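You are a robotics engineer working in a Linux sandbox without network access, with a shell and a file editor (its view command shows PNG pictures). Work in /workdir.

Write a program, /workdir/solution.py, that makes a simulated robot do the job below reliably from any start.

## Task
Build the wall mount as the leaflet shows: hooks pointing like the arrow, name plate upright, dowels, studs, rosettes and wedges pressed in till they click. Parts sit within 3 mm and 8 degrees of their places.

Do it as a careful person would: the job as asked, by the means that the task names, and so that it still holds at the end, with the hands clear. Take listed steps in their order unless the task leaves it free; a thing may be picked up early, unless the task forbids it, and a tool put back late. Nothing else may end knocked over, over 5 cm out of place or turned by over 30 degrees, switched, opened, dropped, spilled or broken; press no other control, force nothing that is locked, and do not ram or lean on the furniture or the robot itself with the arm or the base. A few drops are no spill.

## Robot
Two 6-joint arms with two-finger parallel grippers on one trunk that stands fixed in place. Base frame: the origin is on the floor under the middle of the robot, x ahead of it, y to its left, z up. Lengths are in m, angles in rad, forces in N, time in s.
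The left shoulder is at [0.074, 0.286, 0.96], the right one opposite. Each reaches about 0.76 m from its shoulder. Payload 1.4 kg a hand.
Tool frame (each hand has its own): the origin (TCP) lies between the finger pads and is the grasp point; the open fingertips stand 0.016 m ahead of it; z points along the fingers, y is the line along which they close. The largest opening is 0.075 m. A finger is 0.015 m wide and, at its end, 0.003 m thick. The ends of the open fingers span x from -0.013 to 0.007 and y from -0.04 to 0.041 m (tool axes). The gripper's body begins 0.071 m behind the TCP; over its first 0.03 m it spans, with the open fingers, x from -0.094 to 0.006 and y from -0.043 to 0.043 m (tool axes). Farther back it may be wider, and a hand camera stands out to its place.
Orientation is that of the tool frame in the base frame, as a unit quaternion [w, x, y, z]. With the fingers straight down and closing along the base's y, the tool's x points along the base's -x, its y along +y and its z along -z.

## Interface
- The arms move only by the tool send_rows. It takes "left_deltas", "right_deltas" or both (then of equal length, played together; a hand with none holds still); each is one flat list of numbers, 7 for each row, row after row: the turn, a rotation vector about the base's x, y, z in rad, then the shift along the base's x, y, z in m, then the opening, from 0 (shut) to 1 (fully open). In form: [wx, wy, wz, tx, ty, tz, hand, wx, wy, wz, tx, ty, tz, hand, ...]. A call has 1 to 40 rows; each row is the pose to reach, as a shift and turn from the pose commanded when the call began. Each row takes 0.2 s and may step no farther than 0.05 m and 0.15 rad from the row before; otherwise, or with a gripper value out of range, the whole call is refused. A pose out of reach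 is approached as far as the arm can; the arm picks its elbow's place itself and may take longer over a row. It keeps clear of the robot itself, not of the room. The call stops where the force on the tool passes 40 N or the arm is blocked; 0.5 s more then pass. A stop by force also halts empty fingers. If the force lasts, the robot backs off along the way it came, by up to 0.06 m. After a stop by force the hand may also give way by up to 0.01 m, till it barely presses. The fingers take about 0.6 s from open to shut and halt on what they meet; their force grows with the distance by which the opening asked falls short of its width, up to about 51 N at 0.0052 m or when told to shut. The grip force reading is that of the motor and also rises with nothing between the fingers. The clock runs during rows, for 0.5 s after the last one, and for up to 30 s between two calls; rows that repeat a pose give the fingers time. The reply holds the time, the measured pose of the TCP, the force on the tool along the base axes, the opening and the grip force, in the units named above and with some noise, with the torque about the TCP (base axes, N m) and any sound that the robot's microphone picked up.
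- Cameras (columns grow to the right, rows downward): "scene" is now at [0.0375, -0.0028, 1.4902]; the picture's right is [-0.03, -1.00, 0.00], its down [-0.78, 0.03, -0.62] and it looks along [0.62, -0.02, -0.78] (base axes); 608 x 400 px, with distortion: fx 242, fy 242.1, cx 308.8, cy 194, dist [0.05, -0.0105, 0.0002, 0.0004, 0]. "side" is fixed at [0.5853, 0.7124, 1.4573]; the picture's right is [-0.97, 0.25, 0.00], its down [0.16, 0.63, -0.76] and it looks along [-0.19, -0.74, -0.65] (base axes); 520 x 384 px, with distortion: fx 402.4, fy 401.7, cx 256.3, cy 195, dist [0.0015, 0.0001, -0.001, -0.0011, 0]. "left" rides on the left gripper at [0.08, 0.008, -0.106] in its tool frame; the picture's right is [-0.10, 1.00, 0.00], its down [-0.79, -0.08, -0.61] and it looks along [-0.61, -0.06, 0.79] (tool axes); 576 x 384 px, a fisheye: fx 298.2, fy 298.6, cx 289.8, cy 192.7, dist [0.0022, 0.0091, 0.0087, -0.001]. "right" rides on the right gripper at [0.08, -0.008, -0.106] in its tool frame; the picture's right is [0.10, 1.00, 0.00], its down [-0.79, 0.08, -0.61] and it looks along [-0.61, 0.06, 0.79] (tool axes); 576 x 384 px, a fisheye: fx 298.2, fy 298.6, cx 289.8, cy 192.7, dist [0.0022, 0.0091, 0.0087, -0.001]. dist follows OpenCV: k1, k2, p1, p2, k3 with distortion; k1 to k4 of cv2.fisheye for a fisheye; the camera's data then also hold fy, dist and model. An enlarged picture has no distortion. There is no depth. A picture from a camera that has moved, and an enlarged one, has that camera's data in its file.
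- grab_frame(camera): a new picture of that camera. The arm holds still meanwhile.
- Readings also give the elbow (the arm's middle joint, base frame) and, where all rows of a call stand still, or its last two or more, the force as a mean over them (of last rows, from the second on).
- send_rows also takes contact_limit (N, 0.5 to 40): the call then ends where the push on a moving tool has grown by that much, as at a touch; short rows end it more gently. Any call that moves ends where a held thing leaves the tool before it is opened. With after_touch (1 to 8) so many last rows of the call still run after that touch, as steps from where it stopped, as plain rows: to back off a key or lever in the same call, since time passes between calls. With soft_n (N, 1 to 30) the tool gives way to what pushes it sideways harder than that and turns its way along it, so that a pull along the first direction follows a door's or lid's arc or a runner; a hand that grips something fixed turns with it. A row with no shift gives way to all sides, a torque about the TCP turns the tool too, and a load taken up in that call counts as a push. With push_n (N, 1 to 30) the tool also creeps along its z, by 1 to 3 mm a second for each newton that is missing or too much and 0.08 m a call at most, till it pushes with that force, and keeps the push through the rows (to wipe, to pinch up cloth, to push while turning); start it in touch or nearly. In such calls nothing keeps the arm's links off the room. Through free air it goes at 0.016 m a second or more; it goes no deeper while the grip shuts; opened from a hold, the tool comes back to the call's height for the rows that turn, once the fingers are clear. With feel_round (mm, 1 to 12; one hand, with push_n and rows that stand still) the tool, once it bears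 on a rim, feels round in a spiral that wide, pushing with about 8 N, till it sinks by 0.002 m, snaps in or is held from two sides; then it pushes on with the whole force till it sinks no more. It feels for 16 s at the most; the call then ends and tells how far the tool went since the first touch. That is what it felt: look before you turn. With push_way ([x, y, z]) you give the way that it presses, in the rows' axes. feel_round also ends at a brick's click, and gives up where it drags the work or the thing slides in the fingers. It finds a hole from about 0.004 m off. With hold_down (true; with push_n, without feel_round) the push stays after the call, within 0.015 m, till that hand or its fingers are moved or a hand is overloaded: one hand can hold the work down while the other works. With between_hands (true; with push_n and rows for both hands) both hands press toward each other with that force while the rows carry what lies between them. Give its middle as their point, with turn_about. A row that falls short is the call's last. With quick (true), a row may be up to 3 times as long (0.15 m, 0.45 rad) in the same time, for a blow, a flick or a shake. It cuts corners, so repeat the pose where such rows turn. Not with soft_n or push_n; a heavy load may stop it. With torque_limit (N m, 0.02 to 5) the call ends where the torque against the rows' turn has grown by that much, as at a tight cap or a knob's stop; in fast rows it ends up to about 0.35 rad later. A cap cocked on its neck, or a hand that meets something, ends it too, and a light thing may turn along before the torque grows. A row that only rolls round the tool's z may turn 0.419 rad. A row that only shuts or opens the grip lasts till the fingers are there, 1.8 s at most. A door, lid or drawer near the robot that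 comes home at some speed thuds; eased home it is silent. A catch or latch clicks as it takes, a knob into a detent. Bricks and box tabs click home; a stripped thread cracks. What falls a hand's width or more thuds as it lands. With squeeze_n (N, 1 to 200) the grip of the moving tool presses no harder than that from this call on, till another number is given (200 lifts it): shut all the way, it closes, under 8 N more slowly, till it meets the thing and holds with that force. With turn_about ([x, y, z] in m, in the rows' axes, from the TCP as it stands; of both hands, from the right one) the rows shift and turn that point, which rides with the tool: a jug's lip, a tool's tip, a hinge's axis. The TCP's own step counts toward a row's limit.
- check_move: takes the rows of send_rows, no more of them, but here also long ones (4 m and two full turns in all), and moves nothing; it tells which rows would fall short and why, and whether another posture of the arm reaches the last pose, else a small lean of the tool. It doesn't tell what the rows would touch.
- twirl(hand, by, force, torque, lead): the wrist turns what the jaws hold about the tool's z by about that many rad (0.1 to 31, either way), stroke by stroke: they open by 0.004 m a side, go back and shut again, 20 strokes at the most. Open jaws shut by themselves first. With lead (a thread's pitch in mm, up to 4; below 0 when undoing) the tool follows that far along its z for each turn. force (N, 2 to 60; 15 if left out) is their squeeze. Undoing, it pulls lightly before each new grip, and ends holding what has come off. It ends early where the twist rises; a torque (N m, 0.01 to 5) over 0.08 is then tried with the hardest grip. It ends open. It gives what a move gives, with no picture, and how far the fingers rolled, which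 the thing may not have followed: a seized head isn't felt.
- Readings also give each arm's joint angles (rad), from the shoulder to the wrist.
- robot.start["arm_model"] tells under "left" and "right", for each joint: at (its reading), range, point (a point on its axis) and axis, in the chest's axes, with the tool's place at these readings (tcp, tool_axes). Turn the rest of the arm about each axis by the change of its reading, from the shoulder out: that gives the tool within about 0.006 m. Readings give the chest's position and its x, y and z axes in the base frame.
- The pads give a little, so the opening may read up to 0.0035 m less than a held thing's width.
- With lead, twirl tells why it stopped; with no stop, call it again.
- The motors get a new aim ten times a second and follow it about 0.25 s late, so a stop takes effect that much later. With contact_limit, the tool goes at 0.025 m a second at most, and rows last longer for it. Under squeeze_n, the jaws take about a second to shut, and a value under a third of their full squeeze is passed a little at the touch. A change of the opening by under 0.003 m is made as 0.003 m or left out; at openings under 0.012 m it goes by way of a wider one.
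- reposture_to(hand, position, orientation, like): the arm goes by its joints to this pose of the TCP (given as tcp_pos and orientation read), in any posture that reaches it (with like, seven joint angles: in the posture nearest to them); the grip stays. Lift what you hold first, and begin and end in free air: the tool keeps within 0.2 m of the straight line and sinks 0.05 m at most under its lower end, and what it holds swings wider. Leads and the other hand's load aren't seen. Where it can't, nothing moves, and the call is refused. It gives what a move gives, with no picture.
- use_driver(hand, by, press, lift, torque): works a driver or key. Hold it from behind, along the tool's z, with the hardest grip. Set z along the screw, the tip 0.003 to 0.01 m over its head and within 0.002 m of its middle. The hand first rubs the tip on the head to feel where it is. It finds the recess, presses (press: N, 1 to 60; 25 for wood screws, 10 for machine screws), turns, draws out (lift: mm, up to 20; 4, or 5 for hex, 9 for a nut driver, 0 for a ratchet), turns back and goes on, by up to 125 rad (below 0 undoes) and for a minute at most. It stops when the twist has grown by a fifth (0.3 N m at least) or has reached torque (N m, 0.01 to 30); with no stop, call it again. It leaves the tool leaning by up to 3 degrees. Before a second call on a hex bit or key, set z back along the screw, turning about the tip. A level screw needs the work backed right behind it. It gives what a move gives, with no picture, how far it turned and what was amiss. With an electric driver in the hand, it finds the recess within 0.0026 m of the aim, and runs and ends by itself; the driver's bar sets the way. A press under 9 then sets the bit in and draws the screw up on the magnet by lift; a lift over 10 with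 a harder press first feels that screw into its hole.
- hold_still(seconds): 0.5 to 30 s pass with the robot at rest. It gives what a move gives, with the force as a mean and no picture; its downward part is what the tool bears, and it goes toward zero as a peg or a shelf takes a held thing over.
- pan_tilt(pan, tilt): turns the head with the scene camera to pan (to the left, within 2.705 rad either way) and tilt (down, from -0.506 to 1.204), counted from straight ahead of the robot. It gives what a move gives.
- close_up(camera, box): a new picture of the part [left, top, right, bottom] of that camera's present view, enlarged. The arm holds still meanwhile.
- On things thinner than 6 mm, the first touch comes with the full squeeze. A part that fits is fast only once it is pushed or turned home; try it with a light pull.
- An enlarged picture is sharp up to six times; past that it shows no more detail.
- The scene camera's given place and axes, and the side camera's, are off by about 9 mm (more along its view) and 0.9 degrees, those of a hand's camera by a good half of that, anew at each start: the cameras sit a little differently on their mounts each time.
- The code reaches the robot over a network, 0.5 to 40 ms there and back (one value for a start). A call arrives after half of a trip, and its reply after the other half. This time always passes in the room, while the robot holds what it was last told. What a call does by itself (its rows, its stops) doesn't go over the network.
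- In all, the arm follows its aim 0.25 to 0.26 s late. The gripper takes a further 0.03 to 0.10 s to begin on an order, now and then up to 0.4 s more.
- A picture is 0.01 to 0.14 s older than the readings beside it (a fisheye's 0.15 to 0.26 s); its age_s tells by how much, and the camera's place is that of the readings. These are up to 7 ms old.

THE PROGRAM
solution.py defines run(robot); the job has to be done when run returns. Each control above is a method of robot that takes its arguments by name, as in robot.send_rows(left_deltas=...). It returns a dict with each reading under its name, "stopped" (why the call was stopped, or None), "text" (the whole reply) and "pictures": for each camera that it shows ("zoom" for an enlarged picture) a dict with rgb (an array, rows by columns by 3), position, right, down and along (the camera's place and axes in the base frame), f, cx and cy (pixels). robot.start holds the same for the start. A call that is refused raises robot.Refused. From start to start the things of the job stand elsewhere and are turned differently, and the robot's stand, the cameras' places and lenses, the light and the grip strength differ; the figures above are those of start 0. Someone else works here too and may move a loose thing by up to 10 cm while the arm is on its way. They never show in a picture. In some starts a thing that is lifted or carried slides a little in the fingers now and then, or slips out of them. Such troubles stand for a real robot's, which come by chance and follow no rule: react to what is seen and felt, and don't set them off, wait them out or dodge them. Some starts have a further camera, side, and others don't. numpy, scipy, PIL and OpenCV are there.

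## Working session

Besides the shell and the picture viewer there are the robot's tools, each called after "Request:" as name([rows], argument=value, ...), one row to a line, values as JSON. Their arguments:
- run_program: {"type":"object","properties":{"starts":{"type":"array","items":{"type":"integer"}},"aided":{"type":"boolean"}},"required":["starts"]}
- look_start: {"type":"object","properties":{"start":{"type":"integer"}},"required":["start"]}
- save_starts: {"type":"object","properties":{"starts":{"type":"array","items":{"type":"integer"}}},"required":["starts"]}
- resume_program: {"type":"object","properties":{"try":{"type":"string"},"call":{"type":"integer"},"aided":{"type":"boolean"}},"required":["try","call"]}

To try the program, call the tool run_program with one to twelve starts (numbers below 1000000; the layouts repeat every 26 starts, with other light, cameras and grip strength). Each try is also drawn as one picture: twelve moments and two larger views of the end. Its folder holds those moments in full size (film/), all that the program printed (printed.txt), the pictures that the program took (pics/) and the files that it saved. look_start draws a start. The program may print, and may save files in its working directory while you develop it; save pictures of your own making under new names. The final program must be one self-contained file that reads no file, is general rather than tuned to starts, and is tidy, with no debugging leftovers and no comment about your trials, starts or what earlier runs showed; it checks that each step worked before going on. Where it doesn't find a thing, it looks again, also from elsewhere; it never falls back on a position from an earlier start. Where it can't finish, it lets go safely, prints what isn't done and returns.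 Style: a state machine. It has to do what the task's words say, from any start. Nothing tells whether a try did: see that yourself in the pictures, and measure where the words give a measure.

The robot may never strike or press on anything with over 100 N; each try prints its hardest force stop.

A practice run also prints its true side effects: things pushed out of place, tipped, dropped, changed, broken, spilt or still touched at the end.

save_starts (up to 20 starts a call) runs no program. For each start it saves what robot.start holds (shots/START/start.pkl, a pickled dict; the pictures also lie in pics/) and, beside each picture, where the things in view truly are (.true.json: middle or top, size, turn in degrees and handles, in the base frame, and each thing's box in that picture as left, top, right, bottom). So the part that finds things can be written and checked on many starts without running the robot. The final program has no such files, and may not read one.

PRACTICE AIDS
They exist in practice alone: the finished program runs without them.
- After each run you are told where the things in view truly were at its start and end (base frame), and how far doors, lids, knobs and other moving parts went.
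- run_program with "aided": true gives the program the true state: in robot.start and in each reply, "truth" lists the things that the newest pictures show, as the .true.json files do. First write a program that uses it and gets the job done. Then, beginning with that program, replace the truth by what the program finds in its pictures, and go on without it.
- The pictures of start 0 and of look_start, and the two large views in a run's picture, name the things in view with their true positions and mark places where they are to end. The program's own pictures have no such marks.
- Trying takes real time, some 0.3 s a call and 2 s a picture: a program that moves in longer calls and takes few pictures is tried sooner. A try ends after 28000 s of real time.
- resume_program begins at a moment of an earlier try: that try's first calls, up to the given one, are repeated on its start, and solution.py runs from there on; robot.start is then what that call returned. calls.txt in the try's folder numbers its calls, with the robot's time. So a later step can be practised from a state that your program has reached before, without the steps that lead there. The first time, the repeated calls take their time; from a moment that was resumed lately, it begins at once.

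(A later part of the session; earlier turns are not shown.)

```bash
cd /workdir && cat src/55_finding.py src/45_gripper.py; cat exp/t3.py
```

```text
# ---------------------------------------------------------------- finding the parts

# Tones are log(red / green), log(blue / green) and log(green) under white light: their means and spreads.
TONES = {name: np.array(tone, np.float32) for name, tone in {
    "mat": ((-0.79, 0.72, -1.57), (0.12, 0.12, 0.45)), "table": ((-0.3, 0.37, -0.9), (0.08, 0.07, 0.45)),
    "board": ((0.03, -0.08, -0.05), (0.07, 0.12, 0.2)), "wood": ((0.0, -0.1, -1.2), (0.16, 0.22, 0.8)),
    "pale": ((-0.12, 0.04, -0.9), (0.17, 0.13, 0.9)), "walnut": ((0.2, 0.05, -2.5), (0.17, 0.15, 0.6)),
    "slate": ((-0.1, 0.3, -2.4), (0.16, 0.16, 0.55)), "brass": ((0.25, -0.95, -1.7), (0.22, 0.4, 1.0)),
    "red": ((1.3, -0.15, -3.0), (0.35, 0.25, 0.7))}.items()}
GROUNDS = ("table", "mat", "board", "wood")
COLOURS = ("pale", "walnut", "slate", "brass", "red")
WAYS = 8
LETTERS = "MY PROPS"
Guess = namedtuple("Guess", "score pose")


def best_first(guesses):
    return sorted(guesses, key=lambda guess: -guess.score)


def tone_match(tones, mean, spread):
    """The log-likelihood of each tone."""
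    return -0.5 * (((tones - mean) / spread) ** 2).sum(-1) - np.log(spread).sum()


class Evidence:
    """What a view straight down tells at each spot: how likely each colour of part is, which edges run there, and
    whether it has changed since an earlier view from the same place."""
    GRAIN = 1.2 * MM

    def __init__(self, view, covers, earlier=None):
        self.view = view
        self.zoom = view.eye[2] / view.focal[0] / self.GRAIN
        small = cv2.resize(view.light, None, fx=self.zoom, fy=self.zoom, interpolation=cv2.INTER_AREA)
        light = np.log(small + 0.004)
        tones = np.stack([light[..., 0] - light[..., 1], light[..., 2] - light[..., 1], light[..., 1]], -1)
        self.shown = cv2.erode((small.max(2) > 0).astype(np.uint8), np.ones((5, 5), np.uint8)) > 0
        for shape, T in covers:
            self.shown &= ~self.covered(shape, T)
        self.ground = self.grounds()
        plain = int(((self.ground == 1) & self.shown).sum() > 2000)
        tones -= np.median(tones[(self.ground == plain) & self.shown], axis=0) - TONES[GROUNDS[plain]][0]
        usual = np.max([self.ground_match(tones, k) for k in range(len(GROUNDS))], axis=0)
        matches = {colour: tone_match(tones, *TONES[colour]) for colour in COLOURS}
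        self.likely = {}
        for colour in COLOURS:
            rival = np.max([usual] + [matches[c] for c in COLOURS if c != colour], axis=0)
            self.likely[colour] = sum(share * np.tanh((matches[colour] - np.maximum(other, -4)) / 3)
                                      for share, other in ((0.65, usual), (0.35, rival)))
        self.likely["slate"] = np.maximum(self.likely["slate"], self.likely["brass"])
        self.light = np.log(small + 0.03)
        self.steps = self.edge_strengths(self.light)
        self.changed = np.zeros(self.shown.shape, np.float32) if earlier is None else self.changes(earlier)
        table, arrow = np.zeros((2, *self.shown.shape), np.uint8)
        self.paint(table, box_corners(TABLE_TOP[:2], (-TABLE_TOP[2], TABLE_TOP[2]), [TABLE]), 1)
        self.paint(arrow, np.c_[ARROW, np.full(3, BOARD)], 1)
        self.free = {kind: self.shown & (table > 0) for kind in KINDS}
        self.take_out(arrow > 0, flat=True)

    def changes(self, earlier):
        step = cv2.GaussianBlur(self.light - earlier, (0, 0), 0.8)
        drift = median_filter(step[::8, ::8], (15, 15, 1))
        step = np.linalg.norm(step - cv2.resize(drift, step.shape[1::-1]), axis=2)
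        return np.tanh(step / (3 * np.median(step) + 0.03) - 1)

    def take_out(self, spots, flat):
        """Notes that a known thing shows at these spots. If it is dark and flat, a small part may yet lie on it."""
        for kind, free in self.free.items():
            if not flat or kind in (BATTEN, PLATE):
                free &= ~spots
            elif kind.colour in ("walnut", "brass"):
                free &= ~spots | (self.changed > 0)

    def pixels(self, points):
        return (self.view.project(points) + 0.5) * self.zoom - 0.5

    def paint(self, canvas, corners, value):
        hull = cv2.convexHull((np.clip(self.pixels(corners), -4000, 4000) * 8).round().astype(np.int32))
        cv2.fillConvexPoly(canvas, hull, value, shift=3)

    def grounds(self):
        """Which of GROUNDS each spot shows where no part stands."""
        ground = np.zeros(self.shown.shape, np.uint8)
        self.paint(ground, TRAY.solids[0].corners, 1)
        for solid in TRAY.solids[1:]:
            self.paint(ground, solid.corners, 3)
        for solid in TRAY.solids[1:]:
            self.paint(ground, solid.corners[solid.corners[:, 2] > MM], 2)
        for mouth in TRAY.mouths:
            self.paint(ground, mouth, 3)
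        return ground

    def ground_match(self, tones, index):
        """How well each tone suits one of GROUNDS, whose tint is taken from the spots around."""
        mean, spread = TONES[GROUNDS[index]]
        region = (self.ground == index) & self.shown
        few = tones[::4, ::4]
        local = np.broadcast_to(mean, few.shape)
        for width in (2.5, 1.5):
            weight = (region[::4, ::4] * np.exp(-0.5 * (((few - local) / spread / width) ** 2).sum(-1)))[..., None]
            sums = cv2.GaussianBlur(np.dstack([few * weight, weight]).astype(np.float32), (0, 0), 12)
            local = (sums[..., :3] + 0.003 * mean) / (sums[..., 3:] + 0.003)
        local = cv2.resize(local, region.shape[::-1])
        shade = np.clip(tones[..., 2] - local[..., 2], -0.6, 0)
        local[..., 2] += shade
        near = cv2.dilate(region.astype(np.uint8), np.ones((3, 3), np.uint8)) > 0
        return np.where(near, tone_match(tones, local, spread * np.float32((1, 1, 0.6))) + 2 * shade, -20)

    @staticmethod
    def edge_strengths(light):
        right, down = (cv2.Sobel(light, cv2.CV_32F, *way, scale=1 / 8) for way in ((1, 0), (0, 1)))
        xx, xy, yy = (right * right).sum(2), (right * down).sum(2), (down * down).sum(2)
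        steps = []
        for angle in np.arange(WAYS) * np.pi / WAYS:
            c, s = np.float32(np.cos(angle)), np.float32(np.sin(angle))
            across = c * c * xx + 2 * c * s * xy + s * s * yy
            beside = np.zeros((3, 3), np.uint8)
            beside[1 + round(s), 1 + round(c)] = beside[1 - round(s), 1 - round(c)] = 1
            ridge = (across >= cv2.dilate(across, beside)) * across / (across + 3 * (xx + yy - across) + 0.07 ** 2)
            near = cv2.dilate(ridge, None)
            steps.append(np.max([ridge, 0.85 * near, 0.4 * cv2.dilate(near, None)], axis=0))
        return np.array(steps)

    def covered(self, shape, T):
        """The spots that a thing covers."""
        covered = np.zeros(self.shown.shape, np.uint8)
        for solid in shape.solids:
            self.paint(covered, apply(T, solid.corners), 1)
        return cv2.dilate(covered, None) > 0

    def newly_likely(self, kind):
        return np.clip(self.likely[kind.colour] + np.where(self.changed > 0, 0.9, 0.4) * self.changed, -1, 1)

    def spots(self, kind, count):
        """Points of the mat's plane over which the kind's colour shows most."""
        width = kind.shape.size / 5 / self.GRAIN
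        amount, edges = (cv2.GaussianBlur(layer * self.free[kind], (0, 0), width)
                         for layer in (np.maximum(self.newly_likely(kind), 0), self.steps.max(0)))
        amount *= np.minimum(edges / 0.3, 1)
        found = []
        for _ in range(count):
            _, most, _, (column, row) = cv2.minMaxLoc(amount)
            if most < 0.08:
                break
            cv2.circle(amount, (column, row), int(width * 2.5), 0, -1)
            offset = ((np.array([column, row]) + 0.5) / self.zoom - 0.5 - self.view.middle) * self.zoom * self.GRAIN
            found.append(np.r_[self.view.eye[:2] - offset[::-1], 0])
        return found

    def stencil(self, kind, T, others=()):
        """Points on the edges of a part, within it and around it, with the layer that tests each and its weight."""
        line = outline(self.view, kind.shape, T, others)
        every = slice(None, None, len(line.points) // 70 + 1)
        points, out, contour = line.points[every], line.out[every], line.contour[every]
        across = self.pixels(points + out * 1e-4) - self.pixels(points)
        ways = np.round(np.arctan2(across[:, 1], across[:, 0]) / np.pi * WAYS).astype(int) % WAYS
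        groups = [(points, ways, 1.0), ((points - out * 2.4 * MM)[contour], WAYS, 0.45),
                  (0.4 * points[contour][::2] + 0.6 * apply(T, kind.shape.middle), WAYS, 0.25),
                  ((points + out * 2.8 * MM)[contour], WAYS + 1, 0.5)]
        return (np.vstack([p for p, _, _ in groups]), np.concatenate([np.broadcast_to(k, len(p)) for p, k, _ in groups]),
                np.concatenate([np.full(len(p), weight / (len(p) + 3)) for p, _, weight in groups]))

    def layers(self, kind, new=False):
        """The layers that test a stencil; a new part is expected where the view has changed."""
        likely = self.likely[kind.colour]
        inside = self.newly_likely(kind) if new else likely
        return np.concatenate([self.steps - 0.3, [inside, -np.maximum(likely, 0)]]) * self.free[kind]

    def scores(self, layers, stencil, shifts):
        """How well a stencil fits, for each pair of these shifts along x and along y."""
        points, layer, weight = stencil
        _, rows, columns = layers.shape
        moves = -np.outer(self.view.eye[2] / (self.view.eye[2] - points[:, 2]), shifts) / self.GRAIN
        column, row = (np.clip(start[:, None] + moves + 0.5, 0, size - 1).astype(np.int32)
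                       for start, size in zip(self.pixels(points).T, (columns, rows)))
        index = ((layer[:, None] * rows + row) * columns)[:, :, None] + column[:, None, :]
        return np.tensordot(weight.astype(np.float32), layers.take(index), 1)

    def best_shift(self, kind, layers, T, shifts):
        """The score and the pose of the best shift of this pose."""
        scores = self.scores(layers, self.stencil(kind, T), shifts)
        i, j = np.unravel_index(scores.argmax(), scores.shape)
        return Guess(scores[i, j], shifted(T, (shifts[i], shifts[j], 0)))

    def guesses(self, kind, rests, layers, spot, level):
        """Near a spot, for each of these ways to rest: the best pose, and the best that faces elsewhere."""
        size, eye = kind.shape.size, self.view.eye
        step = max(self.GRAIN, size / 40)
        spread = np.array([cv2.dilate(layer, None, iterations=int(step / self.GRAIN / 2)) for layer in layers])
        found = []
        for rest in rests:
            height = level + apply(rest.pose, kind.shape.middle)[2]
            x, y, _ = spot + (eye - spot) * height / eye[2]
            yaws = np.linspace(0, rest.period, int(rest.period * size / step / 7) + 1, endpoint=False)
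            rough = best_first(self.best_shift(kind, spread, flat_pose(x, y, level, yaw) @ rest.pose,
                                               np.arange(-16, 17) * step) for yaw in yaws)
            elsewhere = [guess for guess in rough if apart(guess.pose, rough[0].pose)[1] > 2] if rest.period > 4 else []
            turns = np.linspace(-0.6, 0.6, 5) * rest.period / len(yaws) if rest.period else [0]
            for _, T in rough[:1] + elsewhere[:1]:
                poses = [nudged(T, np.r_[0, 0, 0, 0, 0, turn], apply(T, kind.shape.middle)) for turn in turns]
                found += best_first(self.best_shift(kind, layers, U, np.linspace(-2, 2, 13) * step) for U in poses)[:1]
        return best_first(found)


def read_label(view, T):
    """The name plate's pose, turned as its label shows; and how clearly the letters tell their way up."""
    letters = np.zeros((60, 400), np.uint8)
    cv2.putText(letters, LETTERS, (0, 50), cv2.FONT_HERSHEY_TRIPLEX, 2, 255, 4)
    x, y, wide, high = cv2.boundingRect(letters)
    letters = np.pad(cv2.resize(letters[y:y + high, x:x + wide], (148, 20), interpolation=cv2.INTER_AREA), 6)
    letters = cv2.GaussianBlur(letters.astype(np.float32), (0, 0), 2)
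    if T[2, 2] < 0:
        T = T @ pose(EZ * 9 * MM, rotation(EY * np.pi))
    spots = box_corners(np.arange(24, -25, -1) * MM / 4, np.arange(85, -86, -1) * MM / 4, [9 * MM])
    label = sample(view.blurred(0.5), view.project(apply(T, spots))).reshape(49, 171, 3)
    rim = sample(view.blurred(0.5), view.project(apply(T, box_corners((-0.009, 0.009), (-0.034, 0.034), [9 * MM]))))
    if np.median(label[..., 0]) < 2 * np.median(rim[:, 0]):
        return T @ pose(EZ * 9 * MM, rotation(EY * np.pi)), 0.0
    upright, turned = (cv2.matchTemplate(-label[::way, ::way, 1], letters, cv2.TM_CCOEFF_NORMED).max()
                       for way in (1, -1))
    return T @ flat_pose(0, 0, 0, 0 if upright > turned else np.pi), abs(upright - turned)


def likely_moves(shift, rise, tilt, turn):
    return np.diag([shift, shift, rise, tilt, tilt, turn])


def footings(kind, T, eye, relief):
    """The poses that look like T from the eye and in which the part stands on something."""
    ray = apply(T, kind.shape.middle) - eye
    lowest = apply(T, kind.shape.corners)[:, 2].min()
    poses = shifted(T, np.outer(np.arange(TABLE - MM, 40 * MM, 0.5 * MM) - lowest, ray / ray[2]))
    miss = np.abs(relief.clearance(apply(poses, kind.shape.skin)))
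    dips = (miss < 2 * MM) & (miss <= np.r_[miss[1:], 1]) & (miss < np.r_[1, miss[:-1]])
    return poses[dips][:3]


def overhang(kind, T, relief):
    """How far the part's middle lies beyond the points on which it stands."""
    points = apply(T, kind.shape.skin)
    heights = points[:, 2] - relief.at(points)
    touching = cv2.convexHull(points[heights < heights.min() + 2 * MM, :2].astype(np.float32))
    return max(0.0, -cv2.pointPolygonTest(touching, tuple(apply(T, kind.shape.middle)[:2]), True))


def looks_the_same(part, T):
    far, turn = apart(alike(part.kind, T), part.pose)
    return ((far < 5 * MM) & (turn < 20 * DEG)).any()


class Finder:
    """Finds and checks parts in a view straight down. The doubts are parts that a closer look did not bear out."""

    def __init__(self, view, known, covers, doubts=(), earlier=None):
        self.view, self.doubts, self.evidence = view, doubts, Evidence(view, covers, earlier)
        self.covers = [(TRAY, np.eye(4)), *covers]
        self.parts = []
        for part in known:
            self.accept(part)

    def accept(self, part):
        self.parts.append(part)
        self.evidence.take_out(self.evidence.covered(part.kind.shape, part.pose), part.kind in (BATTEN, PLATE))

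    def hiding(self, kind, T):
        """The things that may hide a part at this pose."""
        middle = apply(T, kind.shape.middle)
        return self.covers + shapes_of(part for part in self.parts if np.linalg.norm(part.middle - middle) < 0.2)

    def share_shown(self, kind, T):
        points = outline(self.view, kind.shape, T, self.hiding(kind, T)).points
        shown = sample(self.evidence.shown.astype(np.uint8), self.evidence.pixels(points)).sum()
        return shown / len(kind.shape.seen_from(apply(inverse(T), self.view.eye)))

    def confirm(self, part):
        """How well the view bears a part out where it was last seen; None if that spot is hidden."""
        if self.share_shown(part.kind, part.pose) < 0.45:
            return None
        return self.rate(part.kind, part.pose, self.evidence.layers(part.kind)).merit

    def unchanged(self, part):
        """Whether the view shows the same as the earlier one where the part is."""
        return sample(self.evidence.changed, self.evidence.pixels(part.skin)).mean() < -0.2

    def rate(self, kind, T, layers, relief=None):
        """The part fitted to the picture from this pose on, with its merit; with a relief, it is stood on that."""
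        others = self.hiding(kind, T)
        moves, doubt = likely_moves(0.5 * MM, 1e-5, 1 * DEG, 2 * DEG), 0.0
        if relief is not None:
            uneven = overhang(kind, T, relief) > 2 * MM or np.ptp(relief.at(apply(T, kind.shape.skin))) > 5 * MM
            moves = likely_moves(3 * MM, 1e-5, (8 if uneven and abs(T[2, 2]) < 0.99 else 0.3) * DEG, 8 * DEG)
        T, support = fit_pose([self.view], kind.shape, T, moves, others, (3 * MM, 1.5 * MM))
        if relief is not None:
            T = min([*footings(kind, T, self.view.eye, relief)] or [T], key=lambda U: apart(U, T)[0])
            doubt = abs(relief.clearance(apply(T, kind.shape.skin))) * 30 + overhang(kind, T, relief) * 20
            doubt = min(doubt, 0.3) + (0.1 if T[2, 2] > 0.99 else 0.2)
        score = self.evidence.scores(layers, self.evidence.stencil(kind, T, others), np.zeros(1))[0, 0]
        doubt += 0.2 * sum(other.kind is kind and looks_the_same(other, T) for other in self.doubts)
        shown = min(1.0, 1.6 * self.share_shown(kind, T))
        return Part(kind, T, (score + support.mean()) * shown - 0.3 - doubt)

    def best_near(self, kind, rests, spot, layers, relief):
        level = np.median(BARE_TRAY.at(spot + box_corners(*[np.linspace(-0.02, 0.02, 5)] * 2, [0])))
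        guesses = self.evidence.guesses(kind, rests, layers, spot, level)
        rated = [self.rate(kind, U, layers, relief) for score, T in guesses if score > max(0, guesses[0].score - 0.3)
                 for U in [*footings(kind, T, self.view.eye, relief)] or [T]]
        rated += [self.rate(kind, T, layers) for T in kind.seats if np.linalg.norm(T[:3, 3] - spot) < 0.05]
        best = max(rated, key=lambda part: part.merit, default=Part(kind, np.eye(4), -1))
        if kind is PLATE and abs(best.pose[2, 2]) > 0.7:
            best.pose, clear = read_label(self.view, best.pose)
            log("label", clear)  # dev
        return best

    def find(self, kind, count, least, hints=()):
        """Takes up to so many further parts of a kind into self.parts; it looks at the hinted points in any case."""
        relief, eye = BARE_TRAY.plus(shapes_of(self.parts)).grown(-1), self.view.eye
        hints = [eye + (hint - eye) * eye[2] / (eye[2] - hint[2]) for hint in hints]
        tried = []
        for _ in range(count):
            layers = self.evidence.layers(kind, new=True)
            for spot in hints + self.evidence.spots(kind, count + 6):
                if any(part.merit > 0.85 for _, part in tried):
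                    break
                if all(np.linalg.norm(spot - other) > kind.shape.size / 5 for other, _ in tried):
                    tried.append((spot, self.best_near(kind, kind.rests, spot, layers, relief)))
            tried.sort(key=lambda entry: -entry[1].merit)
            found = [part for _, part in tried]
            if found and found[0].merit < 0.75:
                found += [self.best_near(kind, kind.leans, spot, layers, relief) for spot, _ in tried[:2]]
            best = max(found, key=lambda part: part.merit, default=None)
            log("   ", kind.name, [round(float(p.merit), 2) for p in found])  # dev
            if best is None or best.merit < least:
                return
            self.accept(best)
            hints = []
            tried = [(spot, part) for spot, part in tried if np.linalg.norm(part.middle - best.middle) > kind.shape.size]
# ---------------------------------------------------------------- the gripper, in the tool frame

# Cuts through a finger: z, its far edge's x, and its thickness. The edge on the camera's side is straight.
FINGER = np.array([(16, -5, 3), (-12.6, -31, 7.3), (-38, -56, 18), (-48, -73, 22), (-54, -95, 25),
                   (-72, -95, 28)]) * MM
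FINGER_EDGE = 7 * MM
TIP = 16 * MM
CAMERA = np.array([0.08, 0, -0.106, 1])
WRIST = np.array([-0.044, 0, -0.1663, 1])


@functools.lru_cache(maxsize=None)
def gripper_shape(gap_mm):
    """The fingers and the body, as far as the hand's own camera sees them."""
    shape = Shape(1)
    for side in (-1, 1):
        for cuts in zip(FINGER, FINGER[1:]):
            shape.solids.append(Solid([(x, side * (gap_mm * MM / 2 + y), z) for z, far, thick in cuts
                                       for x in (far, FINGER_EDGE) for y in (0, thick)]))
    shape.solids.append(Solid(box_corners((-0.094, 0.008), (-0.046, 0.046), (-0.101, -0.06))))
    return shape


def finger_outline(view, gap):
    """The fingers' contours against the room, for a view whose pose is given in the tool frame."""
    strokes = [((7, 3.2, 11), (7, 7.3, -12.6), 16, EY), ((7, 7.3, -12.6), (7, 18.8, -40), 20, EY),
               ((6, 0.8, 16), (6, 2.2, 16), 8, EZ)]
    if gap > 0.05:
        strokes.append(((-14.8, 0, 5), (-37.9, 0, -30), 12, -EY))
    points, outs = [], []
    for mirror, (a, b, count, away) in itertools.product(((1, 1, 1), (1, -1, 1)), strokes):
        a, b = ((np.array(end) * MM + EY * gap / 2) * mirror for end in (a, b))
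        points.append(a + (np.arange(count)[:, None] + 0.5) / count * (b - a))
        out = unit(np.cross(b - a, points[-1] - view.eye))
        outs.append(out * np.sign(out @ (away * mirror))[:, None])
    points, outs = np.vstack(points), np.vstack(outs)
    keep = view.holds(view.project(points))
    return Outline(points[keep], outs[keep], np.ones(keep.sum(), bool), -np.ones(keep.sum()))


def find_mount(views, gaps):
    """The camera's true pose in the tool frame, from the empty fingers in its pictures; and the fit's support."""
    told = views[0].pose
    line, light = finger_outline(views[0], gaps[0]), np.log(views[0].blurred(1.5).sum(2) + 0.01)

    def contrast(step):
        outside, inside = (sample(light, views[0].project(line.points + line.out * by, nudged(told, step)))
                           for by in (2 * MM, -2 * MM))
        return np.tanh(outside - inside).mean()

    prior = np.repeat([6 * MM, 0.3 * DEG], 3)
    x, _ = search(contrast, prior)
    for reach in (6, 3, 2):
        for view in views:
            view.pose = nudged(told, x)
        matches = [EdgeMatch(v, finger_outline(v, gap), reach * v.focal[0] / 400) for v, gap in zip(views, gaps)]
        x, _, weights = fit_edges(matches, lambda m, step: m.view.project(m.line.points, nudged(told, step)),
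                                  prior, np.geomspace(1.0, 0.4, 6), x)
    return nudged(told, x), weights.mean()


@functools.lru_cache(maxsize=None)
def finger_points(gap_mm, shut_mm):
    """Points on the fingers' lower parts at this gap, and on their tips when shut to the other one."""
    points = []
    for k, z in enumerate(np.r_[16:-12:-2.5, -12:-39:-3.25] * MM):
        far, thick = (np.interp(-z, -FINGER[:, 0], FINGER[:, column]) for column in (1, 2))
        across = np.linspace(far, FINGER_EDGE, 2 if k % 2 else int((FINGER_EDGE - far) / (6 * MM if k else 3 * MM)) + 2)
        inside = [0] + [(shut_mm - gap_mm) * MM / 2] * (k < 5) + [thick / 2] * (k > 8)
        points += [box_corners(across, [thick], [z]), box_corners(across if k == 0 else across[[0, -1]], inside, [z])]
    points = np.vstack(points) + EY * gap_mm * MM / 2
    return np.vstack([points, points * (1, -1, 1)]).astype(np.float32)


@functools.lru_cache(maxsize=None)
def body_points(gap_mm):
    """Points on the rest of the hand: the fingers' roots, the housing, the camera on its stalk, and the wrist."""
    half = gap_mm * MM / 2
    roots = [(x, side * (half + thick), z) for z, far, thick in FINGER[2:] for x in (far, FINGER_EDGE) for side in (-1, 1)]
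    camera = [(x, y, z) for x, z in ((0.067, -0.112), (0.088, -0.096), (0.104, -0.117), (0.083, -0.133))
              for y in (-0.023, 0.023)]
    pieces = ((np.vstack([roots, box_corners((-0.096, 0.009), (-0.047, 0.047), (-0.1, -0.06))]), 13),
              (box_corners((0.0, 0.08), (-0.012, 0.012), (-0.116, -0.096)), 14), (camera, 12),
              (drum(-0.044, 0, 0.034, (-0.2, -0.1)), 22))
    return np.vstack([Solid(corners).skin(spacing * MM) for corners, spacing in pieces]).astype(np.float32)


def hand_points(gap):
    return np.vstack([finger_points(round(gap / MM), round(gap / MM))[::3], body_points(round(gap / MM))])


def wrist_points(tools):
    """Points under the wrist's motor, which stands out forward however the hand is rolled."""
    along = tools[..., :3, 2]
    middle = tools[..., :3, :] @ WRIST + 0.06 * unit(EX - along[..., :1] * along)
    return middle[..., None, :] + np.vstack([drum(0, 0, 0.05, [-0.015]), drum(0, 0, 0.025, [-0.042])[::2]])


GRIPPER_CORNERS = Solid(np.vstack([finger_points(20, 20), body_points(20)])).corners
from lib import *
job=job_at('016_start40','DRAG');b=job.bench;p=job.part
print(p.pose[:3].round(3),p.skin.min(0),p.skin.max(0),b.ground.at(np.array([[-.23,-.08,0],[-.3,-.08,0],[-.35,-.08,0]])), job.rig.arms[0].base[:3,3])
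H=b.relief().heights[250:520,620:830]
im=cv2.applyColorMap(np.clip((H+.011)/.08*255,0,255).astype('u1'),cv2.COLORMAP_TURBO)[::-1,::-1]
im=cv2.resize(im,None,fx=2,fy=2,interpolation=0)
d=opened(fits('016_start40','refit','plate')[-1]);a=overlay(d.view,[(d.shape,d.T)],1,d.hid)
show([im[:,:,::-1],a])
S=b.surroundings(p);st=Stop(p.kind,grips_of(p.kind),p.pose,job.rig.arms);print('reachable',len(st.tools))
r=S.room(st.tools,st.grips.widths[st.grip],st.grips.retreats[st.grip]);print(np.bincount(r))
g=grips_of(p.kind);poses=alike(p.kind,p.pose);up=poses[:,2,:3];print('axis slope',np.abs(up@g.poses[:,:3,1].T).min())
```

```bash
cd /workdir && cat exp/heldbench.py; cat exp/smoke.py; cat lib.py | tail -40 | cut -c1-220; sed -n 88,125p src/30_views.py
```

```text
from lib import *
import re,builtins
log=lambda *a:None
import lib; lib.log=log
def seqs(run):
    info={};c=0;s=None
    for l in open(f'runs/{run}/log.txt'):
        if l.startswith('  #'): c=int(l.split()[0][1:])
        if l.startswith('=='): s=l.split()[1]
        if l.startswith('held ['):
            v=[float(x) for x in re.sub(r'[\[\]|]',' ',l).split()[1:9]]
            info[c]=(s,np.r_[np.array(v[:3])*MM,np.array(v[3:6])*DEG],v[6],v[7])
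    out=[]
    for d in fits(run,'held'):
        d.state,d.step,d.support,d.shown=info[d.call]
        if d.state=='GRASP': out.append([])
        if out: out[-1].append(d)
    return out
kinds=sys.argv[1].split(',');skip=len(sys.argv)>2
E=[];Z=[];t0=time.process_time();n=0
for run in sorted(r.split('/')[-1] for r in glob.glob('runs/016_*')):
    for S in seqs(run):
        if S[0].name not in kinds: continue
        held=None;line=''
        for d in S:
            opened(d);d.view.faint=0.07 if d.shape.size<=0.1 else .15
            d.hid[0]=(gripper_shape(d.others[0][0]+0.8),d.tool)
            if held is None: held=first=nudged(inverse(d.tool)@d.T,-d.step)
            if d.state=='GRASP': before=d.view; continue
            still=keeps_still(d.view,before,d.shape,d.tool@held,d.hid[0]);before=d.view
            s,T=fit_in_fingers(d.view,d.shape,d.tool@held,d.tool,d.hid,() if still else (2,4,6,8,11)+((-2,-4,-6) if d.state in('ENTER','PUSH') else ()),0.3*(1-d.shown));n+=1
            new=inverse(d.tool)@T;st=difference(new,held)
            if s>.35: held=new
            big=np.linalg.norm(st[:3])>1.2*MM or np.linalg.norm(st[3:])>2.5*DEG
            line+=' %s%.2f'%(d.state[0].lower() if still else d.state[0],s)+('(%.1f,%.1f,%.0f°)'%(st[0]/MM,st[2]/MM,st[4]/DEG) if big else '')
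            if d.state=='ENTER':
                P=min((p for p in PLACES if p.kind.name==d.name),key=lambda p:apart(p.pose,T)[0]);e=(T-P.pose)[:2,3]/MM;eo=(d.T-P.pose)[:2,3]/MM
                if d.T[2,3]<P.last_rim-2*MM and np.abs(eo).max()<20: line+='<%.1f,%.1f/%.1f,%.1f>'%(*e,*eo);E.append((d.name,*e,*eo))
        last=S[-1];st=difference(held,first)
        old=difference(inverse(last.tool)@last.T,first)
        low=lambda T:apply(T,last.shape.corners)[:,2].min()/MM
        print(run[-2:],S[0].call,S[0].name,line,'| net %.1f,%.1f,%.1f° old %.1f,%.1f,%.1f°'%(st[0]/MM,st[2]/MM,st[4]/DEG,old[0]/MM,old[2]/MM,old[4]/DEG),'| z %.1f old %.1f'%(low(last.tool@held),low(last.T)) if last.state=='PUSH' else '')
        if last.state=='PUSH' and last.name in('hook','batten','plate') or low(last.T)<6 and last.state=='PUSH': Z.append((last.name,*[v-(19 if low(last.T)>12 else 0) for v in (low(last.tool@held),low(last.T))]))
print('cpu',(time.process_time()-t0)/n)
for k in kinds:
    e=np.array([x[1:] for x in E if x[0]==k]).reshape(-1,4);z=np.array([x[1:] for x in Z if x[0]==k]).reshape(-1,2)
    print('SUM',k,len(e),'xy',np.sqrt((e**2).mean(0)).round(2) if len(e) else '',len(z),'z',(z.mean(0).round(2),z.std(0).round(2)) if len(z) else '')
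# replays the first calls of an earlier run, to catch plain mistakes
from lib import *
import lib,os
RUN=sys.argv[1];files=list(picfiles(RUN).values());S=pickle.load(open(glob.glob('/workdir/shots/*/start.pkl')[0],'rb'))
class R:
    Refused=type('Refused',(Exception,),{});start=S;n=0
    def __init__(s): s.T={h:pose(S[h+'_tcp_pos'],Rotation.from_quat(np.roll(S[h+'_orientation'],-1)).as_matrix()) for h in HANDS};s.g={h:.075 for h in HANDS}
    def reply(s):
        d=dict(text='',stopped=None,clock=0)
        for h in HANDS: d.update({h+'_tcp_pos':s.T[h][:3,3],h+'_orientation':np.roll(Rotation.from_matrix(s.T[h][:3,:3]).as_quat(),1),h+'_finger_gap':s.g[h],h+'_wrist_force':[0,0,0],h+'_grip_force':0})
        return d
    def send_rows(s,**k):
        for h in HANDS:
            if h+'_deltas' in k: r=k[h+'_deltas'][-7:];s.T[h]=nudged(s.T[h],np.r_[r[3:6],r[:3]]);s.g[h]=max(r[6]*.075,.0105)
        return s.reply()
    def pan_tilt(s,**k): return s.reply()
    def pic(s,name):
        p=loadpic(files[s.n]);s.n+=1
        if s.n>int(sys.argv[2]): raise SystemExit
        return dict(text='',pictures={name:p})
    def grab_frame(s,camera): return s.pic(camera)
    def close_up(s,camera,box): return s.pic('zoom')
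run(R())
    h=max(i.shape[0] for i in ims);w=max(i.shape[1] for i in ims);M=np.zeros((h*((len(ims)+cols-1)//cols),w*cols,3),'u1')
    for k,i in enumerate(ims): M[(k//cols)*h:(k//cols)*h+i.shape[0],(k%cols)*w:(k%cols)*w+i.shape[1]]=i if i.ndim==3 else i[...,None]
    cv2.imwrite('/workdir/'+out,M[:,:,::-1])
def kept(run):
    L=pickle.load(open(f'/workdir/runs/{run}/keep.pkl','rb'))
    for k in L:
        v=View.__new__(View);v.__dict__.update(k['state']);v.blurs={};k['view']=v
    return L
def asview(d):
    v=View.__new__(View);v.__dict__.update(d);v.blurs={};v.faint=.15;return v
def mosaics():
    return {s:{**d,'m':asview(d['m']),'wide':asview(d['wide'])} for s,d in pickle.load(open('/workdir/v/mos.pkl','rb')).items()}
def shape_named(n):
    return gripper_shape(n) if isinstance(n,int) else TRAY if n=='tray' else LEAFLET if n=='leaflet' else next(k for k in KINDS if k.name==n).shape
def fits(run,tag=None,kind=None):
    L=[]
    with open(f'/workdir/runs/{run}/fits.pkl','rb') as f:
        while True:
            try: d=pickle.load(f)
            except EOFError: break
            if tag in (None,d['tag']) and kind in (None,d['items'][0][0]): L.append(SimpleNamespace(run=run,name=d['items'][0][0],T=d['items'][0][1],**d))
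    return L
def opened(d):
    f=[picfiles(d.run)[d.shot]]
    d.view=View(loadpic(f[0]));d.view.pose=d.pose;d.shape=shape_named(d.name);d.hid=[(shape_named(n),T) for n,T in d.others];d.tool=d.others[0][1];d.file=f[0]
    return d
@functools.lru_cache(None)
def picfiles(run):
    calls=[int(l.split()[0][1:]) for l in open(f'/workdir/runs/{run}/log.txt') if l.startswith('  #') and l.split()[1] in ('grab_frame','close_up')]
    fs=sorted((f for f in glob.glob(f'/workdir/runs/{run}/pics/*.png') if '/000_' not in f),key=lambda f:int(f.split('/')[-1].split('_')[0]))
    assert len(fs)==len(calls),(len(fs),len(calls))
    return dict(zip(calls,fs))

def job_at(run,state,nth=-1):
    """The job as it was on the nth entry into a state."""
    calls=[];c=0
    for l in open(f'/workdir/runs/{run}/log.txt'):
        if l.startswith('  #'): c=int(l.split()[0][1:])
        if l.startswith('== '+state): calls.append(c)
    job=Job(SimpleNamespace(start={}));load_state(job,f'/workdir/runs/{run}',calls[nth],state);return job
    for view in views:
        pixels = cv2.remap(view.project(spots).astype(np.float32), grid, None, cv2.INTER_LINEAR)
        inside = np.minimum(pixels, view.size - 1 - pixels).min(-1) * view.focal[0] ** 3
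        piece = cv2.remap(view.rgb, pixels, None, cv2.INTER_CUBIC)
        shared = (np.minimum(inside, depth) > 0)[::6, ::6]
        shared &= piece[::6, ::6, 1] > 10
        gain = np.median(rgb[::6, ::6][shared] / (piece[::6, ::6][shared] + 0.5), axis=0) if shared.any() else 1
        rgb[inside > depth] = np.minimum(piece[inside > depth] * gain, 255)
        depth = np.maximum(depth, inside)
    return View({"rgb": rgb, "f": eye[2] / grain, "cx": (ys[1] - eye[1]) / grain + 0.5,
                 "cy": (xs[1] - eye[0]) / grain + 0.5, "position": eye, "right": -EY, "down": -EX, "along": -EZ})


def outline(view, shape, T, others=(), grow=0.5 * MM):
    """The edges of a shape at pose T that the view shows past the other (shape, pose) pairs."""
    seen = shape.seen_from(apply(inverse(T), view.eye))
    points, out = apply(T, seen[:, :3]), seen[:, 3:6] @ T[:3, :3].T
    keep = view.holds(view.project(points))
    for other, place in others:
        back = inverse(place)
        keep[keep] = ~other.hides(apply(back, view.eye), apply(back, points[keep]), grow)
    return Outline(points[keep], out[keep], seen[keep, 6] > 0, seen[keep, 7])


def share_shown(view, shape, T, others):
    """The share of a shape's edges that the view shows past the others."""
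    return len(outline(view, shape, T, others).points) / len(shape.seen_from(apply(inverse(T), view.eye)))


class EdgeMatch:
    """For each point of an outline, the steps in the picture that lie across it within some pixels."""

    def __init__(self, view, line, reach):
        self.view, self.line, self.reach = view, line, reach
        self.pixels = view.project(line.points)
        rays = unit(line.points - view.eye)
        along = unit(view.project(line.points + np.cross(rays, line.out) * 1e-4) - self.pixels)
        across = np.c_[-along[:, 1], along[:, 0]]
```

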